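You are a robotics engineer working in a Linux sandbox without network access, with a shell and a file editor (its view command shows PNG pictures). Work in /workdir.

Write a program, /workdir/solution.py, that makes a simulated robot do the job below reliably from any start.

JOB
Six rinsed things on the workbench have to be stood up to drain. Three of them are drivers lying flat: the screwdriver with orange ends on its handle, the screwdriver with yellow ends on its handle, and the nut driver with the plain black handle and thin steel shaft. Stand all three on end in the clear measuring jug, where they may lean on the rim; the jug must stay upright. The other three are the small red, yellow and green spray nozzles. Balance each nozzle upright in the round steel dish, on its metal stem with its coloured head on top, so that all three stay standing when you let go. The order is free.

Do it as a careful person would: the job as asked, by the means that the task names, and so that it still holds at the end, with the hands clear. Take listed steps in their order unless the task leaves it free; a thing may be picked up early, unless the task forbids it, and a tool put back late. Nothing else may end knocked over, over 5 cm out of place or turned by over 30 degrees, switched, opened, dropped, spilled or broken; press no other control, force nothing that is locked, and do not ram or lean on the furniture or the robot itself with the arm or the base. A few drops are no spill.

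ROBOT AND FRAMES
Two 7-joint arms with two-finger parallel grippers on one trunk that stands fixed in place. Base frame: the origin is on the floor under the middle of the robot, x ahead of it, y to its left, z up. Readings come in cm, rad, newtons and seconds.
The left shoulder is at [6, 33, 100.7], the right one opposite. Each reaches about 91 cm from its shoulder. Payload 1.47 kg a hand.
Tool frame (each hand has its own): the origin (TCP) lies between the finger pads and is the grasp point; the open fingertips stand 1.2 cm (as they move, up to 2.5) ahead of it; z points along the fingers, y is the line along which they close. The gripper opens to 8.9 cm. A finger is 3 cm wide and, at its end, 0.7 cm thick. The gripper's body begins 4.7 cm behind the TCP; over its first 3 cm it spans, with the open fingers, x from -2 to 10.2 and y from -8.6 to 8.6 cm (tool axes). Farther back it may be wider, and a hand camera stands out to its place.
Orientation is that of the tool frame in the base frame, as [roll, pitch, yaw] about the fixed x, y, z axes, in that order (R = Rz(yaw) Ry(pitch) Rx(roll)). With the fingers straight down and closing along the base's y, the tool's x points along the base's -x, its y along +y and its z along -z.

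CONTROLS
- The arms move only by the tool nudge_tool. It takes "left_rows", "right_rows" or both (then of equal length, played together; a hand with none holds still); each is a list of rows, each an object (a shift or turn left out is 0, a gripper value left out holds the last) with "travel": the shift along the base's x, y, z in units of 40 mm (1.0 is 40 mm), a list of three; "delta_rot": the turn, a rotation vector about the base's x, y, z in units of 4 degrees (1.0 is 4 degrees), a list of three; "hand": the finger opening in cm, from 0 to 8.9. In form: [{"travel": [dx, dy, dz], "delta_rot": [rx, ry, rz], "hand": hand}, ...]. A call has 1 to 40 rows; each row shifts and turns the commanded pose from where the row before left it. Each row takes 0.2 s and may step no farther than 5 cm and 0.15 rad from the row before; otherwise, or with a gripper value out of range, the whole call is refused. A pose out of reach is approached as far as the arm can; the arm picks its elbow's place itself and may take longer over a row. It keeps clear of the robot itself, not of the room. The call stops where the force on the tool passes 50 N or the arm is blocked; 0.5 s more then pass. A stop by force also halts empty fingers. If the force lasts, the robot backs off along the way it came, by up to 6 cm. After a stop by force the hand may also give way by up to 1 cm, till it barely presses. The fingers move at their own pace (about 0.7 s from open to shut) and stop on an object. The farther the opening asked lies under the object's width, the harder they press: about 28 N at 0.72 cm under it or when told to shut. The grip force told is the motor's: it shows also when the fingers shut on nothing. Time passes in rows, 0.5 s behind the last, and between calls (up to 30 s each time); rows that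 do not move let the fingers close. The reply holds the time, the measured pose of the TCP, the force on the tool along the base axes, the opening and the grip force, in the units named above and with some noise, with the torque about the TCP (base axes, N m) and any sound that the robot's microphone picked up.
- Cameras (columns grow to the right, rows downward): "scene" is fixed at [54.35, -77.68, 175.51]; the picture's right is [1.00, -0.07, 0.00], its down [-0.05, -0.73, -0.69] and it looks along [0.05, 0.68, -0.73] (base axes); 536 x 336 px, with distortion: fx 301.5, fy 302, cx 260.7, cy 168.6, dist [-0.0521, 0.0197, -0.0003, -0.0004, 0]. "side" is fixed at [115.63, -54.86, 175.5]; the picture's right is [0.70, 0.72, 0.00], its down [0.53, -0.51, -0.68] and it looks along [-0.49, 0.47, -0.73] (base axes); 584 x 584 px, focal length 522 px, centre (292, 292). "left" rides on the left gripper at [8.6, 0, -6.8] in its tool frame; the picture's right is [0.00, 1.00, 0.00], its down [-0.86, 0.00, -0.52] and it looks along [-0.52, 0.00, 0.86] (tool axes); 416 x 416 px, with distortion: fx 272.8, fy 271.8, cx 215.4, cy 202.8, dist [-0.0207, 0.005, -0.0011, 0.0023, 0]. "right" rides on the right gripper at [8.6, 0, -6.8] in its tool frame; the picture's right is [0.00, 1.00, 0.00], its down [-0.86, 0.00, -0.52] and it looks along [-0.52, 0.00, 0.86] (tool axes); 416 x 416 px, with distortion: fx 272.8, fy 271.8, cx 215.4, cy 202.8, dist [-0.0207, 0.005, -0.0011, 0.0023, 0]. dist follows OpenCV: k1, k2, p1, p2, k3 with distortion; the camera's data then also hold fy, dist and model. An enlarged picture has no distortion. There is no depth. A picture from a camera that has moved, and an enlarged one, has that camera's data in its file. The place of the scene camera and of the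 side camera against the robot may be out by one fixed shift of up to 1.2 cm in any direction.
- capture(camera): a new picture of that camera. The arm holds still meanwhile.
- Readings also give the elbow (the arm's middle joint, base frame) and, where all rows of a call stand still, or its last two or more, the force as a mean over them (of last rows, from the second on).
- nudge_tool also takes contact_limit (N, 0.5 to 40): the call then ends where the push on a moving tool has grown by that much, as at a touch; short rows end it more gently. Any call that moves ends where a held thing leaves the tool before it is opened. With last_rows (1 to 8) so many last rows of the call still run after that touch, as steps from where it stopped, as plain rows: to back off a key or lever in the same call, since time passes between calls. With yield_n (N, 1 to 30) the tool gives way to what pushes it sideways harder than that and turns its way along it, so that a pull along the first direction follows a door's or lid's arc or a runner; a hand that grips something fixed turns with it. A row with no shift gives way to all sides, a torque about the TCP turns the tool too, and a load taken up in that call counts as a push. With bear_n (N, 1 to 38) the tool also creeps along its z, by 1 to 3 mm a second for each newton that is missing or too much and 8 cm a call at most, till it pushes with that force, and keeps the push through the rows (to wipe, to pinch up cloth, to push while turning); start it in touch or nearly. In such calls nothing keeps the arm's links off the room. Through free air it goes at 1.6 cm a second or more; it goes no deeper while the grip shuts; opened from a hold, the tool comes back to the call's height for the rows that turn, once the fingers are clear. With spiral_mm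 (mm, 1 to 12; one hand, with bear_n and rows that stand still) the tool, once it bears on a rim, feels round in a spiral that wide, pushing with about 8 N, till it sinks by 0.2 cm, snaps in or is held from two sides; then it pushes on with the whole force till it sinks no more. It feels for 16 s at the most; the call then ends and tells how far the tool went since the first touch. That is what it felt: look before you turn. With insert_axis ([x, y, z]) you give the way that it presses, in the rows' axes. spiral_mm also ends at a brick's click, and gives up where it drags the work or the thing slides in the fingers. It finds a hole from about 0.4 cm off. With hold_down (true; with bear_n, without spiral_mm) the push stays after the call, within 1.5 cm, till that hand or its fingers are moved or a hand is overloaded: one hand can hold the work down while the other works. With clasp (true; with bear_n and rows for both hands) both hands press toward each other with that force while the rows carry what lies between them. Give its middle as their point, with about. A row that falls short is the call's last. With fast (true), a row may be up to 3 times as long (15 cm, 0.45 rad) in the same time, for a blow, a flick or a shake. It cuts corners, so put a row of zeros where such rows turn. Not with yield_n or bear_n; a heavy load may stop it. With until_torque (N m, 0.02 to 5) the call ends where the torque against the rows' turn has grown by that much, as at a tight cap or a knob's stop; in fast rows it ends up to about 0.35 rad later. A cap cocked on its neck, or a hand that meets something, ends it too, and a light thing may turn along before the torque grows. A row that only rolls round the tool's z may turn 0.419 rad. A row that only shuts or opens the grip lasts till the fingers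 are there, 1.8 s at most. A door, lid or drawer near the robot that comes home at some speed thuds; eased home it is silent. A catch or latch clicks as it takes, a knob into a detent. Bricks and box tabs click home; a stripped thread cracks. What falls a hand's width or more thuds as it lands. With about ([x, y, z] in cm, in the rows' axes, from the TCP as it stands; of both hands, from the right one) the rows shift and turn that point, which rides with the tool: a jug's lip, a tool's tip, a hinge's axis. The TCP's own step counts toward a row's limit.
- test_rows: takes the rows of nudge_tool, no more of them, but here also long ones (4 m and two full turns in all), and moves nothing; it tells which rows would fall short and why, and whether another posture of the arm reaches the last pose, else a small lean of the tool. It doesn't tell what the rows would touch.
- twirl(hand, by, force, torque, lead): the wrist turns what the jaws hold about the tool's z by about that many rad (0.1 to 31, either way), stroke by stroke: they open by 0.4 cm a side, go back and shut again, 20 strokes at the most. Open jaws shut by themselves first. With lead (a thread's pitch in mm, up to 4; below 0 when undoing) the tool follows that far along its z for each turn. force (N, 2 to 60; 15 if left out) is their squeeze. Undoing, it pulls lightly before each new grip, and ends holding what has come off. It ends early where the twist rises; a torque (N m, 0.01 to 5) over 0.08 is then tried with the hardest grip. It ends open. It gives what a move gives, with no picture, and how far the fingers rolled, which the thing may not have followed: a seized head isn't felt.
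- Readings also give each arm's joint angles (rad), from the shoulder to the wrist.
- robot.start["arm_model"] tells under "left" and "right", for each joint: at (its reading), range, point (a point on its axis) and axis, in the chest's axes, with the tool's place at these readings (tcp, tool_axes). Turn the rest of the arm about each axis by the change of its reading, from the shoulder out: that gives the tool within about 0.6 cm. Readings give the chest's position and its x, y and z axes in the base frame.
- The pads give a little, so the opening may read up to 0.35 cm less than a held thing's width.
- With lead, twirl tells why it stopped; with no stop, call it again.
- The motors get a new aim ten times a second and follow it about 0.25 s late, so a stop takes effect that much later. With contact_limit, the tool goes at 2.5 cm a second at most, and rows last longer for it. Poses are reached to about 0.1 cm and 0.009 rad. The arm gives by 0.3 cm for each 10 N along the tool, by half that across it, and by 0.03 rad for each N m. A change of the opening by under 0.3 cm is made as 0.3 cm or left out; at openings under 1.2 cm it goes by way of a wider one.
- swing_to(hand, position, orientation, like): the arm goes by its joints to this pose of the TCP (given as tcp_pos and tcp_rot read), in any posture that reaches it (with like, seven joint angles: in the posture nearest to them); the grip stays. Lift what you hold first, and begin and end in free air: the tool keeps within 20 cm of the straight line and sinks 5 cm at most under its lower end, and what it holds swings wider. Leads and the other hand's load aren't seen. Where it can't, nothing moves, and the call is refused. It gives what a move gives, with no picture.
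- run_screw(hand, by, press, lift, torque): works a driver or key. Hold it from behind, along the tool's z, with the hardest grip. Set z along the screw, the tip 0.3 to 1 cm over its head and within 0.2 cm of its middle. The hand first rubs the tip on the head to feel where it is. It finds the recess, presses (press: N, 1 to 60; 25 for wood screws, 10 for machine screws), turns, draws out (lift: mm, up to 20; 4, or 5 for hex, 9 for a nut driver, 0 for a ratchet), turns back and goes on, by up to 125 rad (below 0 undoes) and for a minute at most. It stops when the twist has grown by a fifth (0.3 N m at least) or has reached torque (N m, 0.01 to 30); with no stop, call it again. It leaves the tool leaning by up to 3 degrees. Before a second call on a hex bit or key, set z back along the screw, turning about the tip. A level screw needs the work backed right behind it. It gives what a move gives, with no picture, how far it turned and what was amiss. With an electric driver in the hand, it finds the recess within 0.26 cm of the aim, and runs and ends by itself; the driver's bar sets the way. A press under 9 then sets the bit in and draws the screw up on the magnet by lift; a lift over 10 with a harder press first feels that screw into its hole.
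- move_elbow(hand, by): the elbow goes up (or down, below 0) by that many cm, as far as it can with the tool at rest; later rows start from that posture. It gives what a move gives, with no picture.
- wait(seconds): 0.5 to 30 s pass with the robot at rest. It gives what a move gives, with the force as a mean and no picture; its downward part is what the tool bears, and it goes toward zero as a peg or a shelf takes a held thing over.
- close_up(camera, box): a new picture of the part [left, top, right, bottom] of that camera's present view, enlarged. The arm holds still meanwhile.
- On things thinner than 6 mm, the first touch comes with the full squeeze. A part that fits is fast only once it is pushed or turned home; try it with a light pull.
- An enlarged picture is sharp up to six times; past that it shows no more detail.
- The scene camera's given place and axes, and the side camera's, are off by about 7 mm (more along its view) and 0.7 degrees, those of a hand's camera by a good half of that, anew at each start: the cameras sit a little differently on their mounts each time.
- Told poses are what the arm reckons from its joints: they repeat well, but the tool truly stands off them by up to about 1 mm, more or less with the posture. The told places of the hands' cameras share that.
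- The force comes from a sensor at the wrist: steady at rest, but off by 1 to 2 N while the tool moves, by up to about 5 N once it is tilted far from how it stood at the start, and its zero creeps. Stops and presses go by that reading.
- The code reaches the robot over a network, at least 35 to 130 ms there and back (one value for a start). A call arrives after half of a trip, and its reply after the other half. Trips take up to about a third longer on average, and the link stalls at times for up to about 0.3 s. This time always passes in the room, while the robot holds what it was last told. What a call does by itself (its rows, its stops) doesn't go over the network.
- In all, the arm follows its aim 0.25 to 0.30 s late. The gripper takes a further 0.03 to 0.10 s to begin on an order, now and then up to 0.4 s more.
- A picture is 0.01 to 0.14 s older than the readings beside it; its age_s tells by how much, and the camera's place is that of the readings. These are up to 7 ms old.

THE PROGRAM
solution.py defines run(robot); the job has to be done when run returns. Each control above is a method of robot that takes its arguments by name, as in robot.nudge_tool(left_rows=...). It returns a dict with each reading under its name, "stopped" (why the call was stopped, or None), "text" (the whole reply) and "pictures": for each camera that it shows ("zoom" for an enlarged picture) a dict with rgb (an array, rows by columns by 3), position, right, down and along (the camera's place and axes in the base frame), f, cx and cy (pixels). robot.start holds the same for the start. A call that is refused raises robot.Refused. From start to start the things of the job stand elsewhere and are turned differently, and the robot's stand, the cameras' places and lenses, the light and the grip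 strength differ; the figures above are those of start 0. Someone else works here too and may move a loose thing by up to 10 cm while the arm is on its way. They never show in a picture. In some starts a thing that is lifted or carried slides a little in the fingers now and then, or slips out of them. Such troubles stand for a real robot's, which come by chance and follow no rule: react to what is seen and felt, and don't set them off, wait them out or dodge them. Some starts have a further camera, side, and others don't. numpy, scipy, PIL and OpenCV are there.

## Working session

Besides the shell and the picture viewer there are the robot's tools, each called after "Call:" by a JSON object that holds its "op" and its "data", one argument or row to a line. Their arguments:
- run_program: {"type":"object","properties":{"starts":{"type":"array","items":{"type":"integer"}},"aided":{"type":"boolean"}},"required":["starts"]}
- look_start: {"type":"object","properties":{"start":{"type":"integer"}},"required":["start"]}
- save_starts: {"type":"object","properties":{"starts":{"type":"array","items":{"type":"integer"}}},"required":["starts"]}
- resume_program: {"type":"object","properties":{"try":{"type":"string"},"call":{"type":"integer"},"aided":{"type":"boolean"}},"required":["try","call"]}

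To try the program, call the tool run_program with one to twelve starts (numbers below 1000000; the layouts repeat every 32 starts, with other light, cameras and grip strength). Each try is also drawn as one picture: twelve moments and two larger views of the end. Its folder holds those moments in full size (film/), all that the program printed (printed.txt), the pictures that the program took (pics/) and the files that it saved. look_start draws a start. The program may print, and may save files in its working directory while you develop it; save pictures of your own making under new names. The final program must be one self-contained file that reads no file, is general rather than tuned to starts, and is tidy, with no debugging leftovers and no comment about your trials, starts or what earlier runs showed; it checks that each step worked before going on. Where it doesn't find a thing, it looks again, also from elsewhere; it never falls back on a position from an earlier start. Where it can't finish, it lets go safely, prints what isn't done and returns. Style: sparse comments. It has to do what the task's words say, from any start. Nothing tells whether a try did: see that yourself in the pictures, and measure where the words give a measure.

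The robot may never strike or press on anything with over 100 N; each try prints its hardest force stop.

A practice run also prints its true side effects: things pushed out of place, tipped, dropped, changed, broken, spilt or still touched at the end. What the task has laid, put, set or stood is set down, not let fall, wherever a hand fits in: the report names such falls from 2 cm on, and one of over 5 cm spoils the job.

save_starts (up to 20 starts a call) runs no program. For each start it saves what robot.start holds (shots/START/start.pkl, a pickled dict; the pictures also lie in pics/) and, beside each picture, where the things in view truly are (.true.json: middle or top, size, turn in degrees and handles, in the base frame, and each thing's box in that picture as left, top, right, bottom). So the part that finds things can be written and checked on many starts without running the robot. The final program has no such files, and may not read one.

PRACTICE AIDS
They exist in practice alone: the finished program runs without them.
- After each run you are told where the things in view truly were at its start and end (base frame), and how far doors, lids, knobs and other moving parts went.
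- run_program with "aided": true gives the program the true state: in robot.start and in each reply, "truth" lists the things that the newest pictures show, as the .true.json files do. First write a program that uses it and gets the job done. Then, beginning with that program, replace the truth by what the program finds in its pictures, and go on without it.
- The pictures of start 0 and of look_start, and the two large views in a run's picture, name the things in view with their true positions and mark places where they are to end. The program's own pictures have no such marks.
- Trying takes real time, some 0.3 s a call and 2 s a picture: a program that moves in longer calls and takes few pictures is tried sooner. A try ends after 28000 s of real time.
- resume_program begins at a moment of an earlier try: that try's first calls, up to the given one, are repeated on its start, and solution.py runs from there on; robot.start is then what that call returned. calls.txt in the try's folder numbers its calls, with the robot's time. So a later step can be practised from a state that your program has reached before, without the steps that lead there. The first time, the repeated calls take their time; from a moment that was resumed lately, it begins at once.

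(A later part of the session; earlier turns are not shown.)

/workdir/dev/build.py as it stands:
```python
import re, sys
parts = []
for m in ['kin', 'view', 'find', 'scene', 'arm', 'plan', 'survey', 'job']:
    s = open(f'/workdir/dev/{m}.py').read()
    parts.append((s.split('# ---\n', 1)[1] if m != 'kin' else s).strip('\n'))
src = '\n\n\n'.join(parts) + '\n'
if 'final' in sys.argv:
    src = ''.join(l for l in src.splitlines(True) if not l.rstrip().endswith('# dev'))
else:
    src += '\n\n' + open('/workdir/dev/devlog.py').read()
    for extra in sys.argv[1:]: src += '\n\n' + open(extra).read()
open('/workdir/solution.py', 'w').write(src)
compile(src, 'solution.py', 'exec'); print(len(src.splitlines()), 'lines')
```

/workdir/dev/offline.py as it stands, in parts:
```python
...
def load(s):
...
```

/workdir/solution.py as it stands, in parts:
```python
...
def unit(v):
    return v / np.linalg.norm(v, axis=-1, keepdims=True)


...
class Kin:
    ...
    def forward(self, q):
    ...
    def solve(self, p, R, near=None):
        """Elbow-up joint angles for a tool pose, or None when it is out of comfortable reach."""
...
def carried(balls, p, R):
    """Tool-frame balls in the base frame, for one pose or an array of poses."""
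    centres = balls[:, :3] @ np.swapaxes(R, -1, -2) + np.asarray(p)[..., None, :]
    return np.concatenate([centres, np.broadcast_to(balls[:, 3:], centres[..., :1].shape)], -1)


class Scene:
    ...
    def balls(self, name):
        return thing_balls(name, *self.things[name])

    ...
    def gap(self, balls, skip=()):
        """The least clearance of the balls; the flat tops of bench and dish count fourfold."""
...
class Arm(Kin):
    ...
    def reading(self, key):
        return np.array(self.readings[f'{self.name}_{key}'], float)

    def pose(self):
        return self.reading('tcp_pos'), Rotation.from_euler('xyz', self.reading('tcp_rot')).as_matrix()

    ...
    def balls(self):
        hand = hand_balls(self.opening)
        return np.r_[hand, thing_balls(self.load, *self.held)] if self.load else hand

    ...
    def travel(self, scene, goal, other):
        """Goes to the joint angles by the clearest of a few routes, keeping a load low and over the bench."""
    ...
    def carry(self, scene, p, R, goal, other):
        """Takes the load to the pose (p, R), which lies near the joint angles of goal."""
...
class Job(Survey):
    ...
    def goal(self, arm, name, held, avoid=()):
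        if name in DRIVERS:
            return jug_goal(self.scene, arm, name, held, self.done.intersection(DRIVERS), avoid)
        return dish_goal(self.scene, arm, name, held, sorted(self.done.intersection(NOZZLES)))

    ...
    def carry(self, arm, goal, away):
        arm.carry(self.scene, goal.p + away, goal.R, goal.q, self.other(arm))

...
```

```bash
cd /workdir/dev; cat > /tmp/t_travel.py <<'E'
import sys; sys.path.insert(0,'/workdir/dev')
from offline import *
arm.note=lambda *a:print('   note',*a); arm.trace=lambda *a:None
class R(Fake):
    class Refused(Exception): pass
    def set(s,a,q):
        p,Rm=a.forward(q)[:2]
        return {f'{a.name}_joint angles':list(q),f'{a.name}_tcp_pos':list(p),f'{a.name}_tcp_rot':list(Rotation.from_matrix(Rm).as_euler('xyz')),'stopped':None}
    def nudge_tool(s,left_rows=None,right_rows=None,**k):
        a=s.arms[left_rows is None]; rows=left_rows or right_rows
        p,Rm=a.pose(); q=a.reading('joint angles'); low=99
        for r in rows:
            p=p+4*np.array(r['travel']); Rm=cv2.Rodrigues(np.radians(4*np.array(r['delta_rot'])))[0]@Rm
            n=a.solve(p,Rm,q); q=q if n is None else n
            low=min(low,s.scene.gap(carried(a.balls(),p,Rm)))
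        print('   rows',len(rows),'least gap %.1f'%low)
        return s.set(a,q)
    def test_rows(s,**k): print('   test',len(list(k.values())[0])); return {'text':'ok'}
    def swing_to(s,hand,like,**k): print('   swing_to'); return s.set(s.arms[hand=='right'],np.array(like))
J=load(15); r=R(J.arms[0].robot.start); r.arms=J.arms; r.scene=J.scene
for a in J.arms: a.robot=r; a.readings.update(r.set(a,a.home))
a,o=J.arms
name='yellow screwdriver'; J.scene.things.pop(name)
a.load,a.opening=name,3.3; a.readings['left_grip_width']=3.3
ax=unit(np.array([-0.96,0,0.29])); a.held=(np.array([-6.08,0,3.99]),ax)
for q0,g in (([2.03,0.94,-2.73,2.13,0.86,1.3,-0.73],[-0.3,0.8,0.38,0.64,1.14,1.52,-1.15]),([1.58,1.04,-2.05,1.63,0.76,0.43,0.13],[0.83,0.01,-0.05,1.75,-1.6,1.17,1.69]),([2.0,0.25,-1.58,1.72,1.15,-0.11,-1.05],[0.83,0.01,-0.05,1.75,-1.6,1.17,1.69])):
    a.readings.update(r.set(a,np.array(q0))); t=time.time()
    print('from',a.pose()[0],'to',a.forward(np.array(g))[0]); a.travel(J.scene,np.array(g),o); print(a.pose()[0],time.time()-t)
    t=time.time(); goal=J.goal(a,name,a.held); print('goal',goal.cost,goal.q,'now',a.reading('joint angles'),time.time()-t)
    a.carry(J.scene,goal.p+goal.away,goal.R,goal.q,o)
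E
python /tmp/t_travel.py; python build.py; awk 'length>120' ../solution.py | grep -v '# dev' | head -5
```

```text
from [ 43.94  37.17 125.92] to [ 73.33  19.61 128.13]
   note route 0 3 9.3
   note route 2 1 4.5
   test 29
   note route 2 1 4.6
   test 29
   rows 26 least gap 2.7
   note    off 2.9374205057616756 [-0.3   0.8   0.38  0.64  1.14  1.52 -1.15]
   note    OTHER [ 2.64 -0.92 -2.05  0.69  0.55  1.36 -1.04] [-0.3   0.8   0.38  0.64  1.14  1.52 -1.15] 2.7364196232986444
   swing_to
[ 73.33  19.61 128.13] 4.4933693408966064
goal 1.5943265506149031 [-0.17  0.76  0.37  0.72  0.9   1.42 -1.19] now [-0.3   0.8   0.38  0.64  1.14  1.52 -1.15] 1.796276569366455
   test 26
   note low path 9 top 128.12912409488922 depth 20.552692348175626
   rows 9 least gap 2.3
from [ 64.89  19.86 140.59] to [ 60.44   6.86 128.55]
   note route 0 2 4.6
   note route 2 1 0.9
   test 29
   note route 2 1 0.9
   test 29
   test 29
   rows 10 least gap 11.4
   note    off 2.4191357199168997 [ 0.83  0.01 -0.05  1.75 -1.6   1.17  1.69]
   note    OTHER [ 1.76  1.46 -2.06  1.81  0.82  0.55  0.39] [ 0.83  0.01 -0.05  1.75 -1.6   1.17  1.69] -7.634868011794508
[ 60.44   6.86 128.55] 2.413145065307617
goal 1.3986796663171046 [ 1.45  1.14 -1.86  1.53  1.32  0.77 -0.28] now [ 1.76  1.46 -2.06  1.81  0.82  0.55  0.39] 1.3655381202697754
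   test 26
   note low path 13 top 128.5500380251704 depth 13.131492880350834
   rows 13 least gap 3.9
from [ 65.06   7.72 134.62] to [ 60.44   6.86 128.55]
   note route 0 1 4.3
   note route 2 1 2.2
   test 29
   note route 2 1 2.2
   test 29
   test 29
   rows 12 least gap 10.3
   note    off 2.4360912137518023 [ 0.83  0.01 -0.05  1.75 -1.6   1.17  1.69]
   note    OTHER [ 1.75  1.47 -2.07  1.8   0.84  0.56  0.38] [ 0.83  0.01 -0.05  1.75 -1.6   1.17  1.69] -7.57327579042215
[ 60.44   6.86 128.55] 2.8324391841888428
goal 1.387430189501797 [ 1.45  1.15 -1.87  1.53  1.33  0.78 -0.28] now [ 1.75  1.47 -2.07  1.8   0.84  0.56  0.38] 1.4859466552734375
   test 26
   note low path 13 top 128.55002462511638 depth 13.129360507490176
   rows 13 least gap 3.9
1801 lines
    open('log.txt', 'a').write('%6.1f #%d ' % (DEV['t'], DEV['n']) + ' '.join(str(round(x, 2) if isinstance(x, float) else x) for x in a) + '\n')
DEVNAME = {'orange screwdriver': 'cross screwdriver', 'yellow screwdriver': 'flat screwdriver', 'nut driver': 'nut driver'}
        if any(a.load and t['name'] == DEVNAME.get(a.load, 'spray nozzle') and np.linalg.norm(c - a.pose()[0]) < (12 if a.load in DRIVERS else 4) for a in DEV['arms'].values()):
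        note(' ', arm.name[0], control[:5], arm.reading('tcp_pos'), 'w', arm.reading('grip_width'), 'g', arm.reading('gripper_force'), 'F', arm.reading('contact_force'), 'T', np.round(100 * arm.reading('torque'), 1), reply['stopped'] or '', [l for l in reply['text'].split('\n') if 'sound' in l or 'heard' in l] or '')
    DEV['pics'].append(dict(n=DEV['n'], tag=DEV['tag'], hand=arm.name, pic=picture, mount=arm.mount, pose=arm.pose(), w=arm.opening, truth=reply.get('truth')))
```

Call:
{"op": "run_program", "data": {
  "starts": [139,143,136,145,146,147,148,149,150,151,152,153],
  "aided": true
}}

```text
start 139: the program ran to its end; ended at 596 s after 286 calls; force stops 0; side effects: none; picture: runs/024_start139/film.png
truly, at the start (base frame, cm): cross screwdriver middle [75.0, 29.0, 87.5], turned 0.0 degrees; measuring jug middle [78.1, 12.1, 93.2], turned 85.0 degrees; flat screwdriver middle [75.0, 35.0, 87.5], turned 0.0 degrees; nut driver middle [77.6, 48.8, 87.5], turned 3.0 degrees; spray nozzle middle [84.6, -38.1, 87.5], turned -174.0 degrees; steel parts dish middle [77.6, -22.8, 88.1], turned 93.0 degrees; spray nozzle middle [65.3, -27.8, 87.5], turned -38.0 degrees; spray nozzle middle [74.2, -43.4, 87.5], turned -143.0 degrees
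truly, at the end (base frame, cm): cross screwdriver middle [77.2, 13.9, 96.4], turned -98.0 degrees; measuring jug middle [78.1, 12.0, 93.2], turned 85.0 degrees; flat screwdriver middle [80.7, 9.1, 97.0], turned 155.0 degrees; nut driver middle [75.1, 7.8, 97.6], turned 37.0 degrees; spray nozzle middle [78.6, -20.2, 88.9], turned -162.0 degrees; steel parts dish middle [77.6, -22.8, 88.1], turned 93.0 degrees; spray nozzle middle [79.2, -25.0, 88.9], turned -94.0 degrees; spray nozzle middle [74.7, -22.4, 88.9], turned -126.0 degrees
truly, parts that move: on button slides from 0 (shut) to 4 (open) mm: -0 at the start, -0 to -0 on the way, -0 at the end; off button slides from 0 (shut) to 4 (open) mm: -0 at the start, -0 to -0 on the way, -0 at the end; wheel turns from 0 (shut) to 360 (open) degrees: -0 at the start, -0 to -0 on the way, -0 at the end; warning tag turns from 0 (shut) to 80 (open) degrees: -0 at the start, -0 to -0 on the way, -0 at the end; coupler sleeve slides from 0 (shut) to 5 (open) mm: -0 at the start, -0 to -0 on the way, -0 at the end; pressure knob turns from 0 (shut) to 330 (open) degrees: 0 at the start, 0 to 0 on the way, 0 at the end; torque setting grip turns from 0 (shut) to 300 (open) degrees: 0 at the start, 0 to 0 on the way, 0 at the end; motor fan turns from 0 (shut) to 360 (open) degrees: 0 at the start, 0 to 0 on the way, 0 at the end
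All six things stand.

start 143: the program ran to its end; ended at 610 s after 291 calls; force stops 0; side effects: none; picture: runs/024_start143/film.png
truly, at the start (base frame, cm): cross screwdriver middle [65.0, 29.0, 87.5], turned 0.0 degrees; measuring jug middle [66.5, 11.5, 93.2], turned -123.0 degrees; flat screwdriver middle [65.0, 35.0, 87.5], turned 0.0 degrees; nut driver middle [63.2, 48.7, 87.5], turned -151.0 degrees; spray nozzle middle [74.0, -12.7, 87.5], turned -55.0 degrees; steel parts dish middle [58.6, -9.3, 88.1], turned -172.0 degrees; spray nozzle middle [54.8, -37.8, 87.5], turned 158.0 degrees; spray nozzle middle [61.6, -48.8, 87.5], turned 54.0 degrees
truly, at the end (base frame, cm): cross screwdriver middle [69.7, 14.9, 96.5], turned -152.0 degrees; measuring jug middle [66.5, 11.5, 93.2], turned -123.0 degrees; flat screwdriver middle [63.8, 13.5, 96.7], turned -19.0 degrees; nut driver middle [68.1, 9.0, 97.7], turned 102.0 degrees; spray nozzle middle [58.4, -11.9, 88.9], turned 13.0 degrees; steel parts dish middle [58.6, -9.3, 88.1], turned -172.0 degrees; spray nozzle middle [56.5, -7.7, 88.9], turned 128.0 degrees; spray nozzle middle [61.3, -7.9, 88.9], turned 95.0 degrees; coupler sleeve middle [86.8, 36.8, 120.9], slid to -0.0 (shut 0.0, open 0.5)
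truly, parts that move: coupler sleeve slides from 0 (shut) to 5 (open) mm: -0 at the start, -0 to -0 on the way, -0 at the end; on button slides from 0 (shut) to 4 (open) mm: -0 at the start, -0 to -0 on the way, -0 at the end; off button slides from 0 (shut) to 4 (open) mm: -0 at the start, -0 to -0 on the way, -0 at the end; wheel turns from 0 (shut) to 360 (open) degrees: -0 at the start, -0 to -0 on the way, -0 at the end; warning tag turns from 0 (shut) to 80 (open) degrees: -0 at the start, -0 to -0 on the way, -0 at the end; motor fan turns from 0 (shut) to 360 (open) degrees: 0 at the start, 0 to 0 on the way, 0 at the end; pressure knob turns from 0 (shut) to 330 (open) degrees: 0 at the start, 0 to 0 on the way, 0 at the end; torque setting grip turns from 0 (shut) to 300 (open) degrees: 0 at the start, 0 to 0 on the way, 0 at the end
All six things stand.

start 136: the program ran to its end; ended at 860 s after 409 calls; force stops 0; side effects: none; picture: runs/024_start136/film.png
truly, at the start (base frame, cm): cross screwdriver middle [61.2, 28.9, 87.5], turned 5.0 degrees; measuring jug middle [63.4, 9.2, 93.2], turned -49.0 degrees; flat screwdriver middle [62.9, 44.3, 87.5], turned 13.0 degrees; nut driver middle [65.0, 36.0, 87.5], turned 0.0 degrees; spray nozzle middle [76.4, -17.6, 87.5], turned 116.0 degrees; steel parts dish middle [64.2, -13.8, 88.1], turned -180.0 degrees; spray nozzle middle [56.7, -36.6, 87.5], turned 74.0 degrees; spray nozzle middle [69.1, -41.2, 87.5], turned 54.0 degrees
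truly, at the end (base frame, cm): cross screwdriver middle [65.1, 9.3, 96.5], turned 155.0 degrees; measuring jug middle [63.4, 9.2, 93.2], turned -50.0 degrees; flat screwdriver middle [62.5, 13.9, 97.0], turned -67.0 degrees; nut driver middle [59.5, 7.7, 97.7], turned 42.0 degrees; spray nozzle middle [64.5, -11.3, 88.9], turned 33.0 degrees; steel parts dish middle [64.2, -13.8, 88.1], turned -180.0 degrees; spray nozzle middle [66.0, -16.0, 88.9], turned 35.0 degrees; spray nozzle middle [61.3, -14.7, 88.9], turned 79.0 degrees; coupler sleeve middle [86.8, 31.8, 120.9], slid to -0.0 (shut 0.0, open 0.5)
truly, parts that move: coupler sleeve slides from 0 (shut) to 5 (open) mm: -0 at the start, -0 to -0 on the way, -0 at the end; on button slides from 0 (shut) to 4 (open) mm: -0 at the start, -0 to -0 on the way, -0 at the end; off button slides from 0 (shut) to 4 (open) mm: -0 at the start, -0 to -0 on the way, -0 at the end; wheel turns from 0 (shut) to 360 (open) degrees: -0 at the start, -0 to -0 on the way, -0 at the end; warning tag turns from 0 (shut) to 80 (open) degrees: -0 at the start, -0 to -0 on the way, -0 at the end; pressure knob turns from 0 (shut) to 330 (open) degrees: 0 at the start, 0 to 0 on the way, 0 at the end; torque setting grip turns from 0 (shut) to 300 (open) degrees: 0 at the start, 0 to 0 on the way, 0 at the end; motor fan turns from 0 (shut) to 360 (open) degrees: 0 at the start, 0 to 0 on the way, 0 at the end
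orange screwdriver: the grip missed
yellow screwdriver: it slipped out of the fingers
red nozzle: it slipped out of the fingers
red nozzle: the red nozzle was not where it had been
All six things stand.

start 145: the program ran to its end; ended at 692 s after 356 calls; force stops 0; side effects: none; picture: runs/024_start145/film.png
truly, at the start (base frame, cm): cross screwdriver middle [70.0, 24.0, 87.5], turned 0.0 degrees; measuring jug middle [67.6, 8.4, 93.2], turned 6.0 degrees; flat screwdriver middle [70.0, 30.0, 87.5], turned 0.0 degrees; nut driver middle [66.9, 46.7, 87.5], turned 150.0 degrees; spray nozzle middle [78.2, -39.6, 87.5], turned -73.0 degrees; steel parts dish middle [66.8, -10.3, 88.1], turned 95.0 degrees; spray nozzle middle [64.4, -49.0, 87.5], turned 139.0 degrees; spray nozzle middle [80.5, -18.3, 87.5], turned -18.0 degrees
truly, at the end (base frame, cm): cross screwdriver middle [68.7, 7.3, 96.5], turned 146.0 degrees; measuring jug middle [67.5, 8.4, 93.2], turned 6.0 degrees; flat screwdriver middle [63.1, 6.0, 96.9], turned 30.0 degrees; nut driver middle [65.1, 11.9, 97.7], turned -90.0 degrees; spray nozzle middle [67.1, -7.7, 88.9], turned 13.0 degrees; steel parts dish middle [66.8, -10.3, 88.1], turned 95.0 degrees; spray nozzle middle [68.8, -12.2, 88.9], turned 64.0 degrees; spray nozzle middle [64.0, -11.4, 88.9], turned -25.0 degrees
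truly, parts that move: on button slides from 0 (shut) to 4 (open) mm: -0 at the start, -0 to -0 on the way, -0 at the end; off button slides from 0 (shut) to 4 (open) mm: -0 at the start, -0 to -0 on the way, -0 at the end; wheel turns from 0 (shut) to 360 (open) degrees: -0 at the start, -0 to -0 on the way, -0 at the end; warning tag turns from 0 (shut) to 80 (open) degrees: -0 at the start, -0 to -0 on the way, -0 at the end; coupler sleeve slides from 0 (shut) to 5 (open) mm: -0 at the start, -0 to -0 on the way, -0 at the end; pressure knob turns from 0 (shut) to 330 (open) degrees: 0 at the start, 0 to 0 on the way, 0 at the end; torque setting grip turns from 0 (shut) to 300 (open) degrees: 0 at the start, 0 to 0 on the way, 0 at the end; motor fan turns from 0 (shut) to 360 (open) degrees: 0 at the start, 0 to 0 on the way, 0 at the end
yellow screwdriver: it slipped out of the fingers
yellow nozzle: it slipped out of the fingers
All six things stand.

start 146: the program ran to its end; ended at 572 s after 285 calls; force stops 0; side effects: none; picture: runs/024_start146/film.png
truly, at the start (base frame, cm): cross screwdriver middle [70.0, 24.0, 87.5], turned 0.0 degrees; measuring jug middle [76.9, 8.1, 93.2], turned -12.0 degrees; flat screwdriver middle [70.0, 30.0, 87.5], turned 0.0 degrees; nut driver middle [64.6, 46.2, 87.5], turned -47.0 degrees; spray nozzle middle [70.7, -38.5, 87.5], turned -170.0 degrees; steel parts dish middle [70.2, -26.4, 88.1], turned 178.0 degrees; spray nozzle middle [59.4, -28.2, 87.5], turned 99.0 degrees; spray nozzle middle [81.5, -54.9, 87.5], turned -100.0 degrees
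truly, at the end (base frame, cm): cross screwdriver middle [74.9, 11.9, 96.4], turned -96.0 degrees; measuring jug middle [76.9, 8.1, 93.2], turned -12.0 degrees; flat screwdriver middle [72.4, 6.2, 96.8], turned 50.0 degrees; nut driver middle [78.9, 7.5, 97.8], turned 158.0 degrees; spray nozzle middle [71.5, -28.8, 88.9], turned 121.0 degrees; steel parts dish middle [70.2, -26.4, 88.1], turned 178.0 degrees; spray nozzle middle [70.9, -23.8, 88.9], turned 160.0 degrees; spray nozzle middle [67.0, -26.5, 88.9], turned -36.0 degrees
truly, parts that move: on button slides from 0 (shut) to 4 (open) mm: -0 at the start, -0 to -0 on the way, -0 at the end; off button slides from 0 (shut) to 4 (open) mm: -0 at the start, -0 to -0 on the way, -0 at the end; wheel turns from 0 (shut) to 360 (open) degrees: -0 at the start, -0 to -0 on the way, -0 at the end; warning tag turns from 0 (shut) to 80 (open) degrees: -0 at the start, -0 to -0 on the way, -0 at the end; coupler sleeve slides from 0 (shut) to 5 (open) mm: -0 at the start, -0 to -0 on the way, -0 at the end; pressure knob turns from 0 (shut) to 330 (open) degrees: 0 at the start, 0 to 0 on the way, 0 at the end; torque setting grip turns from 0 (shut) to 300 (open) degrees: 0 at the start, 0 to 0 on the way, 0 at the end; pliers handle turns from 0 (shut) to 24 (open) degrees: 16 at the start, 16 to 16 on the way, 16 at the end
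All six things stand.

start 147: the program ran to its end; ended at 774 s after 384 calls; force stops 0; side effects: none; picture: runs/024_start147/film.png
truly, at the start (base frame, cm): cross screwdriver middle [65.0, 24.0, 87.5], turned 0.0 degrees; measuring jug middle [61.9, 7.9, 93.2], turned -65.0 degrees; flat screwdriver middle [65.0, 30.0, 87.5], turned 0.0 degrees; nut driver middle [65.0, 36.0, 87.5], turned 0.0 degrees; spray nozzle middle [75.6, -14.6, 87.5], turned 2.0 degrees; steel parts dish middle [59.2, -13.5, 88.1], turned -164.0 degrees; spray nozzle middle [56.3, -31.5, 87.5], turned -138.0 degrees; spray nozzle middle [63.5, -31.7, 87.5], turned -143.0 degrees
truly, at the end (base frame, cm): cross screwdriver middle [60.6, 12.9, 96.4], turned -84.0 degrees; measuring jug middle [61.9, 7.9, 93.2], turned -65.0 degrees; flat screwdriver middle [58.3, 7.7, 96.9], turned 55.0 degrees; nut driver middle [64.6, 7.9, 97.8], turned 154.0 degrees; spray nozzle middle [59.0, -16.3, 88.9], turned 67.0 degrees; steel parts dish middle [59.2, -13.5, 88.1], turned -164.0 degrees; spray nozzle middle [63.0, -13.2, 88.9], turned -84.0 degrees; spray nozzle middle [57.2, -11.5, 88.9], turned 176.0 degrees; coupler sleeve middle [86.8, 31.8, 120.9], slid to -0.0 (shut 0.0, open 0.5)
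truly, parts that move: coupler sleeve slides from 0 (shut) to 5 (open) mm: -0 at the start, -0 to -0 on the way, -0 at the end; on button slides from 0 (shut) to 4 (open) mm: -0 at the start, -0 to -0 on the way, -0 at the end; off button slides from 0 (shut) to 4 (open) mm: -0 at the start, -0 to -0 on the way, -0 at the end; wheel turns from 0 (shut) to 360 (open) degrees: -0 at the start, -0 to -0 on the way, -0 at the end; warning tag turns from 0 (shut) to 80 (open) degrees: -0 at the start, -0 to -0 on the way, -0 at the end; motor fan turns from 0 (shut) to 360 (open) degrees: 0 at the start, 0 to 0 on the way, 0 at the end; pressure knob turns from 0 (shut) to 330 (open) degrees: 0 at the start, 0 to 0 on the way, 0 at the end; torque setting grip turns from 0 (shut) to 300 (open) degrees: 0 at the start, 0 to 0 on the way, 0 at the end
yellow screwdriver: it slipped out of the fingers
yellow screwdriver: there is no way to take it
yellow screwdriver: there is no way to take it
yellow nozzle: the grip missed
All six things stand.

start 148: the program ran to its end; ended at 586 s after 284 calls; force stops 0; side effects: none; picture: runs/024_start148/film.png
truly, at the start (base frame, cm): cross screwdriver middle [70.0, 24.0, 87.5], turned 0.0 degrees; measuring jug middle [71.0, 10.5, 93.2], turned -90.0 degrees; flat screwdriver middle [66.0, 43.1, 87.5], turned -11.0 degrees; nut driver middle [70.0, 36.0, 87.5], turned 0.0 degrees; spray nozzle middle [68.0, -43.6, 87.5], turned 74.0 degrees; steel parts dish middle [70.9, -9.1, 88.1], turned 11.0 degrees; spray nozzle middle [74.9, -45.2, 87.5], turned -24.0 degrees; spray nozzle middle [63.1, -58.4, 87.5], turned -67.0 degrees
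truly, at the end (base frame, cm): cross screwdriver middle [73.5, 10.7, 96.5], turned 164.0 degrees; measuring jug middle [70.9, 10.5, 93.2], turned -89.0 degrees; flat screwdriver middle [69.5, 15.7, 96.8], turned -89.0 degrees; nut driver middle [68.1, 9.1, 97.7], turned 42.0 degrees; spray nozzle middle [71.3, -6.4, 88.9], turned 161.0 degrees; steel parts dish middle [70.9, -9.1, 88.1], turned 11.0 degrees; spray nozzle middle [72.9, -11.2, 88.9], turned -54.0 degrees; spray nozzle middle [68.2, -10.1, 88.9], turned -23.0 degrees
truly, parts that move: on button slides from 0 (shut) to 4 (open) mm: -0 at the start, -0 to -0 on the way, -0 at the end; wheel turns from 0 (shut) to 360 (open) degrees: -0 at the start, -0 to -0 on the way, -0 at the end; coupler sleeve slides from 0 (shut) to 5 (open) mm: -0 at the start, -0 to -0 on the way, -0 at the end; warning tag turns from 0 (shut) to 80 (open) degrees: -0 at the start, -0 to -0 on the way, -0 at the end; pressure knob turns from 0 (shut) to 330 (open) degrees: 0 at the start, 0 to 0 on the way, 0 at the end; torque setting grip turns from 0 (shut) to 300 (open) degrees: 0 at the start, 0 to 0 on the way, 0 at the end; off button slides from 0 (shut) to 4 (open) mm: -0 at the start, -0 to -0 on the way, -0 at the end; motor fan turns from 0 (shut) to 360 (open) degrees: 0 at the start, 0 to 0 on the way, 0 at the end
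All six things stand.

start 149: the program ran to its end; ended at 559 s after 275 calls; force stops 0; side effects: none; picture: runs/024_start149/film.png
truly, at the start (base frame, cm): cross screwdriver middle [65.0, 19.0, 87.5], turned 0.0 degrees; measuring jug middle [62.8, 1.4, 93.2], turned -14.0 degrees; flat screwdriver middle [63.0, 27.7, 87.5], turned 7.0 degrees; nut driver middle [61.0, 42.6, 87.5], turned -146.0 degrees; spray nozzle middle [55.5, -20.6, 87.5], turned 72.0 degrees; steel parts dish middle [69.7, -17.0, 88.1], turned 94.0 degrees; spray nozzle middle [70.3, -28.2, 87.5], turned 117.0 degrees; spray nozzle middle [77.1, -28.2, 87.5], turned -96.0 degrees
truly, at the end (base frame, cm): cross screwdriver middle [64.0, 0.2, 96.5], turned 143.0 degrees; measuring jug middle [62.8, 1.4, 93.2], turned -14.0 degrees; flat screwdriver middle [61.1, 5.5, 96.9], turned -109.0 degrees; nut driver middle [57.9, 0.2, 97.7], turned 37.0 degrees; spray nozzle middle [70.1, -14.2, 88.9], turned 132.0 degrees; steel parts dish middle [69.7, -17.0, 88.1], turned 94.0 degrees; spray nozzle middle [71.9, -18.6, 88.9], turned 2.0 degrees; spray nozzle middle [67.2, -18.3, 88.9], turned -30.0 degrees; coupler sleeve middle [86.8, 26.8, 120.9], slid to -0.0 (shut 0.0, open 0.5)
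truly, parts that move: coupler sleeve slides from 0 (shut) to 5 (open) mm: -0 at the start, -0 to -0 on the way, -0 at the end; on button slides from 0 (shut) to 4 (open) mm: -0 at the start, -0 to -0 on the way, -0 at the end; off button slides from 0 (shut) to 4 (open) mm: -0 at the start, -0 to -0 on the way, -0 at the end; wheel turns from 0 (shut) to 360 (open) degrees: -0 at the start, -0 to -0 on the way, -0 at the end; pressure knob turns from 0 (shut) to 330 (open) degrees: 0 at the start, 0 to 0 on the way, 0 at the end; torque setting grip turns from 0 (shut) to 300 (open) degrees: 0 at the start, 0 to 0 on the way, 0 at the end; pliers handle turns from 0 (shut) to 24 (open) degrees: 16 at the start, 16 to 16 on the way, 16 at the end; warning tag turns from 0 (shut) to 80 (open) degrees: -0 at the start, -0 to -0 on the way, -0 at the end
All six things stand.

start 150: the program ran to its end; ended at 578 s after 293 calls; force stops 0; side effects: none; picture: runs/024_start150/film.png
truly, at the start (base frame, cm): cross screwdriver middle [70.0, 24.0, 87.5], turned 0.0 degrees; measuring jug middle [64.5, 11.6, 93.2], turned 178.0 degrees; flat screwdriver middle [70.0, 30.0, 87.5], turned 0.0 degrees; nut driver middle [66.7, 47.5, 87.5], turned -158.0 degrees; spray nozzle middle [60.4, -26.1, 87.5], turned 122.0 degrees; steel parts dish middle [77.1, -11.1, 88.1], turned -5.0 degrees; spray nozzle middle [66.1, -35.7, 87.5], turned 41.0 degrees; spray nozzle middle [75.8, -34.2, 87.5], turned -93.0 degrees
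truly, at the end (base frame, cm): cross screwdriver middle [68.9, 10.7, 96.4], turned 159.0 degrees; measuring jug middle [64.5, 11.6, 93.2], turned 178.0 degrees; flat screwdriver middle [64.8, 14.6, 97.0], turned -94.0 degrees; nut driver middle [62.8, 8.7, 97.7], turned 41.0 degrees; spray nozzle middle [77.7, -13.8, 88.9], turned 92.0 degrees; steel parts dish middle [77.1, -11.1, 88.1], turned -5.0 degrees; spray nozzle middle [79.3, -9.7, 88.9], turned 76.0 degrees; spray nozzle middle [74.3, -10.5, 88.9], turned -130.0 degrees
truly, parts that move: on button slides from 0 (shut) to 4 (open) mm: -0 at the start, -0 to -0 on the way, -0 at the end; off button slides from 0 (shut) to 4 (open) mm: -0 at the start, -0 to -0 on the way, -0 at the end; wheel turns from 0 (shut) to 360 (open) degrees: -0 at the start, -0 to -0 on the way, -0 at the end; coupler sleeve slides from 0 (shut) to 5 (open) mm: -0 at the start, -0 to -0 on the way, -0 at the end; warning tag turns from 0 (shut) to 80 (open) degrees: -0 at the start, -0 to -0 on the way, -0 at the end; pressure knob turns from 0 (shut) to 330 (open) degrees: 0 at the start, 0 to 0 on the way, 0 at the end; torque setting grip turns from 0 (shut) to 300 (open) degrees: 0 at the start, 0 to 0 on the way, 0 at the end
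All six things stand.

start 151: the program ran to its end; ended at 579 s after 286 calls; force stops 0; side effects: none; picture: runs/024_start151/film.png
truly, at the start (base frame, cm): cross screwdriver middle [70.0, 29.0, 87.5], turned 0.0 degrees; measuring jug middle [69.3, 10.2, 93.2], turned 14.0 degrees; flat screwdriver middle [70.0, 35.0, 87.5], turned 0.0 degrees; nut driver middle [70.0, 41.0, 87.5], turned 0.0 degrees; spray nozzle middle [76.6, -33.6, 87.5], turned -74.0 degrees; steel parts dish middle [64.7, -7.8, 88.1], turned 169.0 degrees; spray nozzle middle [81.0, -6.5, 87.5], turned 95.0 degrees; spray nozzle middle [63.8, -37.1, 87.5], turned 154.0 degrees
truly, at the end (base frame, cm): cross screwdriver middle [66.8, 13.4, 96.4], turned -109.0 degrees; measuring jug middle [69.3, 10.2, 93.2], turned 14.0 degrees; flat screwdriver middle [70.7, 9.0, 96.9], turned 150.0 degrees; nut driver middle [64.7, 7.2, 97.7], turned 41.0 degrees; spray nozzle middle [65.2, -5.4, 88.9], turned 9.0 degrees; steel parts dish middle [64.7, -7.8, 88.1], turned 169.0 degrees; spray nozzle middle [66.9, -9.5, 88.9], turned 19.0 degrees; spray nozzle middle [62.3, -9.1, 88.9], turned -178.0 degrees
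truly, parts that move: on button slides from 0 (shut) to 4 (open) mm: -0 at the start, -0 to -0 on the way, -0 at the end; off button slides from 0 (shut) to 4 (open) mm: -0 at the start, -0 to -0 on the way, -0 at the end; wheel turns from 0 (shut) to 360 (open) degrees: -0 at the start, -0 to -0 on the way, -0 at the end; warning tag turns from 0 (shut) to 80 (open) degrees: -0 at the start, -0 to -0 on the way, -0 at the end; coupler sleeve slides from 0 (shut) to 5 (open) mm: -0 at the start, -0 to -0 on the way, -0 at the end; pressure knob turns from 0 (shut) to 330 (open) degrees: 0 at the start, 0 to 0 on the way, 0 at the end; torque setting grip turns from 0 (shut) to 300 (open) degrees: 0 at the start, 0 to 0 on the way, 0 at the end; motor fan turns from 0 (shut) to 360 (open) degrees: 0 at the start, 0 to 0 on the way, 0 at the end
All six things stand.

start 152: the program ran to its end; ended at 640 s after 307 calls; force stops 0; side effects: none; picture: runs/024_start152/film.png
truly, at the start (base frame, cm): cross screwdriver middle [70.0, 19.0, 87.5], turned 0.0 degrees; measuring jug middle [75.3, 3.0, 93.2], turned 175.0 degrees; flat screwdriver middle [70.0, 25.0, 87.5], turned 0.0 degrees; nut driver middle [68.1, 40.0, 87.5], turned 140.0 degrees; spray nozzle middle [66.6, -33.9, 87.5], turned -103.0 degrees; steel parts dish middle [75.9, -14.5, 88.1], turned 95.0 degrees; spray nozzle middle [74.8, -29.9, 87.5], turned 123.0 degrees; spray nozzle middle [70.1, -25.9, 87.5], turned -63.0 degrees
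truly, at the end (base frame, cm): cross screwdriver middle [80.1, 3.1, 96.2], turned 159.0 degrees; measuring jug middle [75.3, 3.0, 93.2], turned 175.0 degrees; flat screwdriver middle [76.0, 7.0, 97.1], turned -146.0 degrees; nut driver middle [73.5, 0.6, 97.7], turned 45.0 degrees; spray nozzle middle [76.6, -11.9, 88.9], turned -27.0 degrees; steel parts dish middle [75.9, -14.5, 88.1], turned 95.0 degrees; spray nozzle middle [77.7, -16.4, 88.9], turned 75.0 degrees; spray nozzle middle [73.0, -14.5, 88.9], turned -54.0 degrees
truly, parts that move: on button slides from 0 (shut) to 4 (open) mm: -0 at the start, -0 to -0 on the way, -0 at the end; wheel turns from 0 (shut) to 360 (open) degrees: -0 at the start, -0 to -0 on the way, -0 at the end; coupler sleeve slides from 0 (shut) to 5 (open) mm: -0 at the start, -0 to -0 on the way, -0 at the end; pressure knob turns from 0 (shut) to 330 (open) degrees: 0 at the start, 0 to 0 on the way, 0 at the end; torque setting grip turns from 0 (shut) to 300 (open) degrees: 0 at the start, 0 to 0 on the way, 0 at the end; pliers handle turns from 0 (shut) to 24 (open) degrees: 16 at the start, 16 to 16 on the way, 16 at the end; warning tag turns from 0 (shut) to 80 (open) degrees: -0 at the start, -0 to -0 on the way, -0 at the end; off button slides from 0 (shut) to 4 (open) mm: -0 at the start, -0 to -0 on the way, -0 at the end
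nut driver: the fingers met something on the way down
All six things stand.

start 153: the program ran to its end; ended at 621 s after 296 calls; force stops 0; side effects: none; picture: runs/024_start153/film.png
truly, at the start (base frame, cm): cross screwdriver middle [70.0, 24.0, 87.5], turned 0.0 degrees; measuring jug middle [65.6, 9.1, 93.2], turned 47.0 degrees; flat screwdriver middle [70.0, 30.0, 87.5], turned 0.0 degrees; nut driver middle [67.3, 38.8, 87.5], turned -172.0 degrees; spray nozzle middle [62.1, -20.3, 87.5], turned 179.0 degrees; steel parts dish middle [74.7, -14.5, 88.1], turned 84.0 degrees; spray nozzle middle [78.6, -43.3, 87.5], turned -58.0 degrees; spray nozzle middle [71.8, -36.5, 87.5], turned -174.0 degrees
truly, at the end (base frame, cm): cross screwdriver middle [64.5, 11.0, 96.5], turned -81.0 degrees; measuring jug middle [65.6, 9.1, 93.2], turned 47.0 degrees; flat screwdriver middle [67.4, 7.0, 97.0], turned 150.0 degrees; nut driver middle [60.7, 6.0, 97.6], turned 43.0 degrees; spray nozzle middle [75.4, -11.9, 88.9], turned -119.0 degrees; steel parts dish middle [74.7, -14.5, 88.1], turned 84.0 degrees; spray nozzle middle [76.8, -16.5, 88.9], turned -94.0 degrees; spray nozzle middle [72.2, -16.0, 88.9], turned -155.0 degrees
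truly, parts that move: on button slides from 0 (shut) to 4 (open) mm: -0 at the start, -0 to -0 on the way, -0 at the end; off button slides from 0 (shut) to 4 (open) mm: -0 at the start, -0 to -0 on the way, -0 at the end; wheel turns from 0 (shut) to 360 (open) degrees: -0 at the start, -0 to -0 on the way, -0 at the end; coupler sleeve slides from 0 (shut) to 5 (open) mm: -0 at the start, -0 to -0 on the way, -0 at the end; warning tag turns from 0 (shut) to 80 (open) degrees: -0 at the start, -0 to -0 on the way, -0 at the end; pressure knob turns from 0 (shut) to 330 (open) degrees: 0 at the start, 0 to 0 on the way, 0 at the end; torque setting grip turns from 0 (shut) to 300 (open) degrees: 0 at the start, 0 to 0 on the way, 0 at the end; motor fan turns from 0 (shut) to 360 (open) degrees: 0 at the start, 0 to 0 on the way, 0 at the end
orange screwdriver: the grip missed
All six things stand.
```

```bash
cd /workdir; for d in runs/024_*; do echo "$(basename $d) OTHER $(grep -c OTHER $d/log.txt) SHORT $(grep -c SHORT $d/log.txt) REPLAN $(grep -c REPLAN $d/log.txt) HIGH $(grep -c 'HIGH PATH' $d/log.txt) swing $(grep -c ' swing ' $d/log.txt) alt $(grep -c 'route 2 ' $d/log.txt) jugmoves $(grep -c 'TRUE measuring' $d/log.txt) tilt $(grep 'TRUE measuring' $d/log.txt | awk '{print $NF}' | sort -n | tail -1) $(grep -E '#[0-9]+ top ' $d/log.txt | awk '{print "top",$4}') $(grep -E '#[0-9]+ bench ' $d/log.txt | awk '{print $4}')"; done; grep -h -A1 OTHER runs/024_*/log.txt | grep -v '^--' | cut -c1-140 | sed -E 's/ +/ /g' | head -40
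```

```text
024_start136 OTHER 3 SHORT 0 REPLAN 0 HIGH 0 swing 0 alt 11 jugmoves 3 tilt 1 top 85.94 85.93
024_start139 OTHER 0 SHORT 0 REPLAN 0 HIGH 1 swing 0 alt 10 jugmoves 3 tilt 0 top 85.85 85.92
024_start143 OTHER 0 SHORT 0 REPLAN 0 HIGH 1 swing 0 alt 10 jugmoves 2 tilt 0 top 85.85 86.1
024_start145 OTHER 0 SHORT 0 REPLAN 0 HIGH 1 swing 0 alt 9 jugmoves 3 tilt 0 top 86.0 86.01
024_start146 OTHER 0 SHORT 0 REPLAN 0 HIGH 1 swing 0 alt 11 jugmoves 1 tilt 0 top 85.81 86.02
024_start147 OTHER 1 SHORT 0 REPLAN 0 HIGH 2 swing 1 alt 21 jugmoves 1 tilt 0 top 86.0 86.08
024_start148 OTHER 0 SHORT 0 REPLAN 0 HIGH 1 swing 0 alt 22 jugmoves 4 tilt 0 top 86.04 86.1
024_start149 OTHER 0 SHORT 0 REPLAN 0 HIGH 0 swing 0 alt 12 jugmoves 3 tilt 1 top 85.85 86.03
024_start150 OTHER 1 SHORT 0 REPLAN 1 HIGH 1 swing 0 alt 18 jugmoves 1 tilt 0 top 86.0 86.0
024_start151 OTHER 0 SHORT 0 REPLAN 0 HIGH 1 swing 0 alt 10 jugmoves 2 tilt 0 top 85.81 86.09
024_start152 OTHER 0 SHORT 0 REPLAN 0 HIGH 1 swing 0 alt 19 jugmoves 1 tilt 0 top 86.04 86.05
024_start153 OTHER 1 SHORT 0 REPLAN 0 HIGH 0 swing 1 alt 17 jugmoves 1 tilt 0 top 85.96 86.03
 370.8 #146 OTHER [ 0.45 -0.12 -0.34 2.19 -0.18 0.79 -2.7 ] [-1.66 0.42 1.9 2.15 -0.66 0.94 -2.36] -1.3
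 372.6 #147 l nudge [55.66 42.48 97.08] w 5.21 g 0.1 F [-0.9 -0.7 0. ] T [ 8. -13. 2.] 
 372.6 #147 OTHER [ 0.33 -0.08 -0.51 2.21 -0.09 0.72 -3.04] [-1.79 0.56 1.77 2.16 -0.77 0.92 -2.56] -3.04
 372.6 #147 route 0 1 2.5
 381.2 #149 OTHER [ 0.33 -0.09 -0.51 2.21 -0.08 0.7 -3.05] [-1.79 0.56 1.77 2.16 -0.77 0.92 -2.56] -3.02
 382.4 #151 shift [-0.73 -0.04 -0. ] 0.82 0.6491244
 676.1 #312 OTHER [ 2.08 -0.92 -1.62 1.55 0.65 1.15 -1.6 ] [-0.24 0.37 0.11 1.49 1.47 1.73 -1.86] 10.85
 679.6 #313 r swing [ 62.23 -16.18 121.39] w 8.88 g 0.1 F [-0.3 -1. 1.7] T [-26. -1. -5.] 
 231.3 #96 OTHER [-1.22 0.44 1.57 1.65 -0.56 1.23 -2.74] [ 1.33 0.33 -1.49 1.66 0.39 1.17 2.94] -3.43
 231.3 #96 REPLAN [-1.22 0.44 1.57 1.65 -0.56 1.23 -2.74] [ 1.33 0.33 -1.49 1.66 0.39 1.17 2.94]
 338.2 #137 OTHER [-1.75 -0.77 1.37 1.13 0.86 1.67 0.01] [ 0.52 0.21 -0.01 1.17 -0.16 1.45 0.5 ] 12.96
 341.6 #138 l swing [ 58.87 8.28 121.25] w 4.65 g 0.0 F [ 0.7 -0.2 -0.1] T [7. 8. 2.] 
```

```bash
cd /workdir; grep -E 'TROUBLE|== (take|turn|carry)|TRUE|touch|held ' runs/024_start147/log.txt | cut -c1-150 | sed -n '9,80p' | grep -v nozzle; grep -E 'TROUBLE|== (take|turn|carry)|TRUE|touch|shift|held ' runs/024_start152/log.txt | cut -c1-150 | grep -B6 -A3 TROUBLE
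```

```text
 124.3 #42 == take yellow screwdriver [57.55 29.79 89.49] [ 0.18  0.13 -0.98] q [ 0.09  0.04  0.03  2.03 -0.2   0.93 -2.94]
 136.8 #51 == carry yellow screwdriver 0.91 [ 0.93 -0.04 -0.35] [ 0.54  0.02 -0.08  1.79 -1.21  0.42  1.27]
 143.9 #52   l nudge [57.68 29.82 97.13] w 0.0 g 17.8 F [-0.2 -0.3  0. ] T [ 7. -1.  1.] stopped in row 9 (left hand): the held thing left the tool; t
 143.9 #52 TROUBLE yellow screwdriver it slipped out of the fingers
 146.8 #53    TRUE flat screwdriver [63.7 28.6 87.5] 3.0 65
 167.0 #61 == turn yellow screwdriver
 167.0 #61 == turn orange screwdriver
 167.0 #61 TROUBLE yellow screwdriver there is no way to take it
 182.5 #67 == turn yellow screwdriver
 182.5 #67 == turn orange screwdriver
 182.5 #67 TROUBLE yellow screwdriver there is no way to take it
 212.0 #76 == take nut driver [58.19 36.01 89.28] [ 0.41 -0.   -0.91] q [-0.53 -0.09  0.46  2.27  0.14  0.54  2.96]
 224.1 #85 == carry nut driver 0.51 [ 0.57 -0.59 -0.57] [ 0.25  0.08  0.06  1.62  0.67  0.65 -0.77]
 256.0 #98 held [-5.49  0.    4.6 ] [-0.89 -0.    0.46] was [-0.91 -0.    0.41] 0.76024663
 279.1 #104 touch True [ 0.08  0.01 -0.4 ]
 280.2 #105    TRUE nut driver [64.6  7.9 97.8] 154.0 76
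 303.2 #117 == turn orange screwdriver
 303.2 #117 == turn yellow screwdriver
 303.2 #117 == take yellow screwdriver [61.87 29.34 89.64] [ 0.03 -0.29 -0.96] q [-0.08  0.28  0.04  1.68  0.31  1.18 -0.08]
 319.7 #124    TRUE flat screwdriver [63.7 28.4 87.5] 1.0 67
 334.4 #130 touch True [-0.04 -0.05  0.05]
 335.4 #131    TRUE flat screwdriver [64.9 33.7 87.5] -3.0 65
 358.1 #140 == take orange screwdriver [56.87 24.09 89.21] [ 0.29 -0.   -0.96] q [ 0.2  -0.04 -0.01  2.17 -0.08  0.72 -2.91]
 370.3 #149 == carry orange screwdriver 0.98 [ 0.43 -0.89 -0.11] [-0.13 -0.13  0.01  1.86  1.51  1.22 -1.63]
 390.6 #159 held [-6.95  0.    4.06] [-0.93 -0.    0.36] was [-0.96 -0.    0.29] 0.70415473
 414.8 #165 touch True [-0.21  0.11 -0.09]
 415.9 #166    TRUE cross screwdriver [60.6 12.9 96.4] -85.0 98
 474.6 #196 touch True [-0.1   0.07 -0.08]
 584.9 #263 touch True [ 0.02  0.   -0.16]
 638.6 #297 touch True [-0.05  0.05  0.08]
 679.6 #313 == take yellow screwdriver [57.51 34.59 89.55] [ 0.17 -0.14 -0.98] q [-0.1   0.03  0.01  2.03  0.2   0.93  2.94]
 689.3 #319    TRUE flat screwdriver [65.  33.7 87.6] -6.0 66
 690.5 #320    TRUE flat screwdriver [65.  33.6 87.6] -6.0 66
 691.6 #322 == carry yellow screwdriver 1.27 [0.96 0.29 0.01] [ 0.96 -0.14 -0.01  1.94 -1.66  1.26  1.75]
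 712.9 #332 held [-6.64  0.    3.65] [-0.98 -0.    0.21] was [-0.99 -0.    0.17] 0.874124
 736.8 #338 touch True [-0.02 -0.   -0.1 ]
 737.9 #339    TRUE flat screwdriver [58.3  7.7 96.9] 55.0 84
 148.7 #61 held [-6.94  0.    4.65] [-0.94  0.    0.33] was [-0.96  0.    0.29] 0.6567049
 168.7 #67 touch True [ 0.19  0.02 -0.18]
 169.7 #68    TRUE cross screwdriver [80.1  3.1 96.3] 158.0 75
 200.9 #83 == take nut driver [72.42 36.15 88.92] [-0.04  0.03 -1.  ] q [-0.03  0.82 -0.01  0.82 -0.03  1.53 -0.76]
 203.1 #86 shift [ 0.17 -0.04  0.  ] 1.41 1.19
 205.9 #87    TRUE nut driver [70.8 45.  87.5] 134.0 0
 208.9 #88 TROUBLE nut driver the fingers met something on the way down
 245.8 #103 == take nut driver [74.62 40.88 88.97] [ 0.06 -0.06 -1.  ] q [-0.15  0.85  0.02  0.8   0.06  1.44 -0.96]
 246.9 #105 shift [ 0.2  -0.07  0.  ] 1.54 1.29
 255.1 #108    TRUE nut driver [70.7 44.9 87.5] 134.0 0
```

```bash
cd /workdir; for d in runs/024_start{139,143,145,146,148,150,151,152}; do grep -B2 -A4 'HIGH PATH' $d/log.txt | grep -E 'carry|off|route|HIGH|take' | sed -E 's/ +/ /g' | cut -c1-130; grep -B16 'HIGH PATH' $d/log.txt | grep '== take' | sed -E 's/ +/ /g'| cut -c1-140; done
```

```text
 134.3 #51 == carry yellow screwdriver 0.89 [ 0.73 -0.58 -0.35] [ 0.18 0.6 0.11 1.05 0.84 0.48 -0.92]
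 134.3 #51 HIGH PATH
 141.5 #52 route 0 2 5.8
 141.5 #52 route 2 2 3.2
 122.3 #42 == take yellow screwdriver [67.37 35.13 89.33] [ 0.17 -0.14 -0.98] q [ 0.04 0.37 -0.15 1.6 0.25 1.03 2.94]
 353.3 #147 == carry nut driver 2.73 [0.93 0.37 0.03] [ 0.82 0.22 -0.09 1.54 -1.68 1.12 1.61]
 353.3 #147 HIGH PATH
 358.3 #148 route 0 2 3.4
 341.1 #138 == take nut driver [68.76 51.67 88.97] [-0.05 -0.03 -1. ] q [-0.29 0.78 0. 0.9 0.01 1.52 0.24]
 312.9 #133 == carry yellow screwdriver 1.25 [ 0.94 0.31 -0.11] [ 0.9 0.01 -0.04 1.72 -1.52 1.17 1.62]
 312.9 #133 HIGH PATH
 301.8 #124 == take yellow screwdriver [62.26 30.14 89.14] [ 0.29 -0. -0.96] q [-0.78 0.17 0.88 1.99 -0.22 0.76 -2.94]
 320.0 #135 == carry yellow screwdriver 1.07 [ 0.93 0.36 -0.11] [ 0.82 0.3 -0.12 1.36 -1.46 1.07 1.54]
 320.0 #135 HIGH PATH
 327.1 #136 route 0 1 6.1
 327.1 #136 route 2 3 4.6
 308.8 #126 == take yellow screwdriver [62.34 30.18 89.15] [ 0.29 -0.01 -0.96] q [-0.85 0.19 0.94 1.99 -0.24 0.76 -2.94]
 222.4 #93 == carry yellow screwdriver 1.24 [ 0.51 -0.85 -0.11] [-0.18 0.12 0.07 1.59 1.5 1.13 -1.6 ]
 222.4 #93 HIGH PATH
 230.0 #94 route 0 1 6.1
 230.0 #94 route 2 3 5.2
 210.3 #84 == take yellow screwdriver [58.56 44.3 89.23] [ 0.29 -0.06 -0.96] q [-0.27 0.04 0.02 2.06 0.18 0.78 2.58]
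 219.2 #94 == carry yellow screwdriver 1.14 [ 0.91 0.27 -0.32] [ 0.53 -0.18 -0.11 1.83 -1.2 0.74 1.54]
 219.2 #94 HIGH PATH
 225.9 #95 route 0 2 6.1
 225.9 #95 route 2 2 3.3
 206.8 #85 == take yellow screwdriver [62.39 29.96 89.13] [ 0.29 -0. -0.96] q [-0.75 0.17 0.85 1.98 -0.22 0.76 -2.94]
 125.2 #51 == carry yellow screwdriver 0.63 [ 0.66 -0.59 -0.46] [ 0.22 0.25 0.08 1.47 0.82 0.53 -0.9 ]
 125.2 #51 HIGH PATH
 131.8 #52 route 0 2 5.7
 131.8 #52 route 2 2 3.1
 113.7 #42 == take yellow screwdriver [62.48 35.09 89.22] [ 0.29 -0. -0.96] q [ 0.76 0.17 -0.84 1.98 0.21 0.76 2.94]
 257.2 #111 == carry nut driver 1.72 [0.93 0.26 0.25] [ 0.93 0.49 -0.25 1.3 -1.87 1.05 1.84]
 257.2 #111 HIGH PATH
 261.9 #112 route 0 2 4.2
 245.8 #103 == take nut driver [74.62 40.88 88.97] [ 0.06 -0.06 -1. ] q [-0.15 0.85 0.02 0.8 0.06 1.44 -0.96]
```

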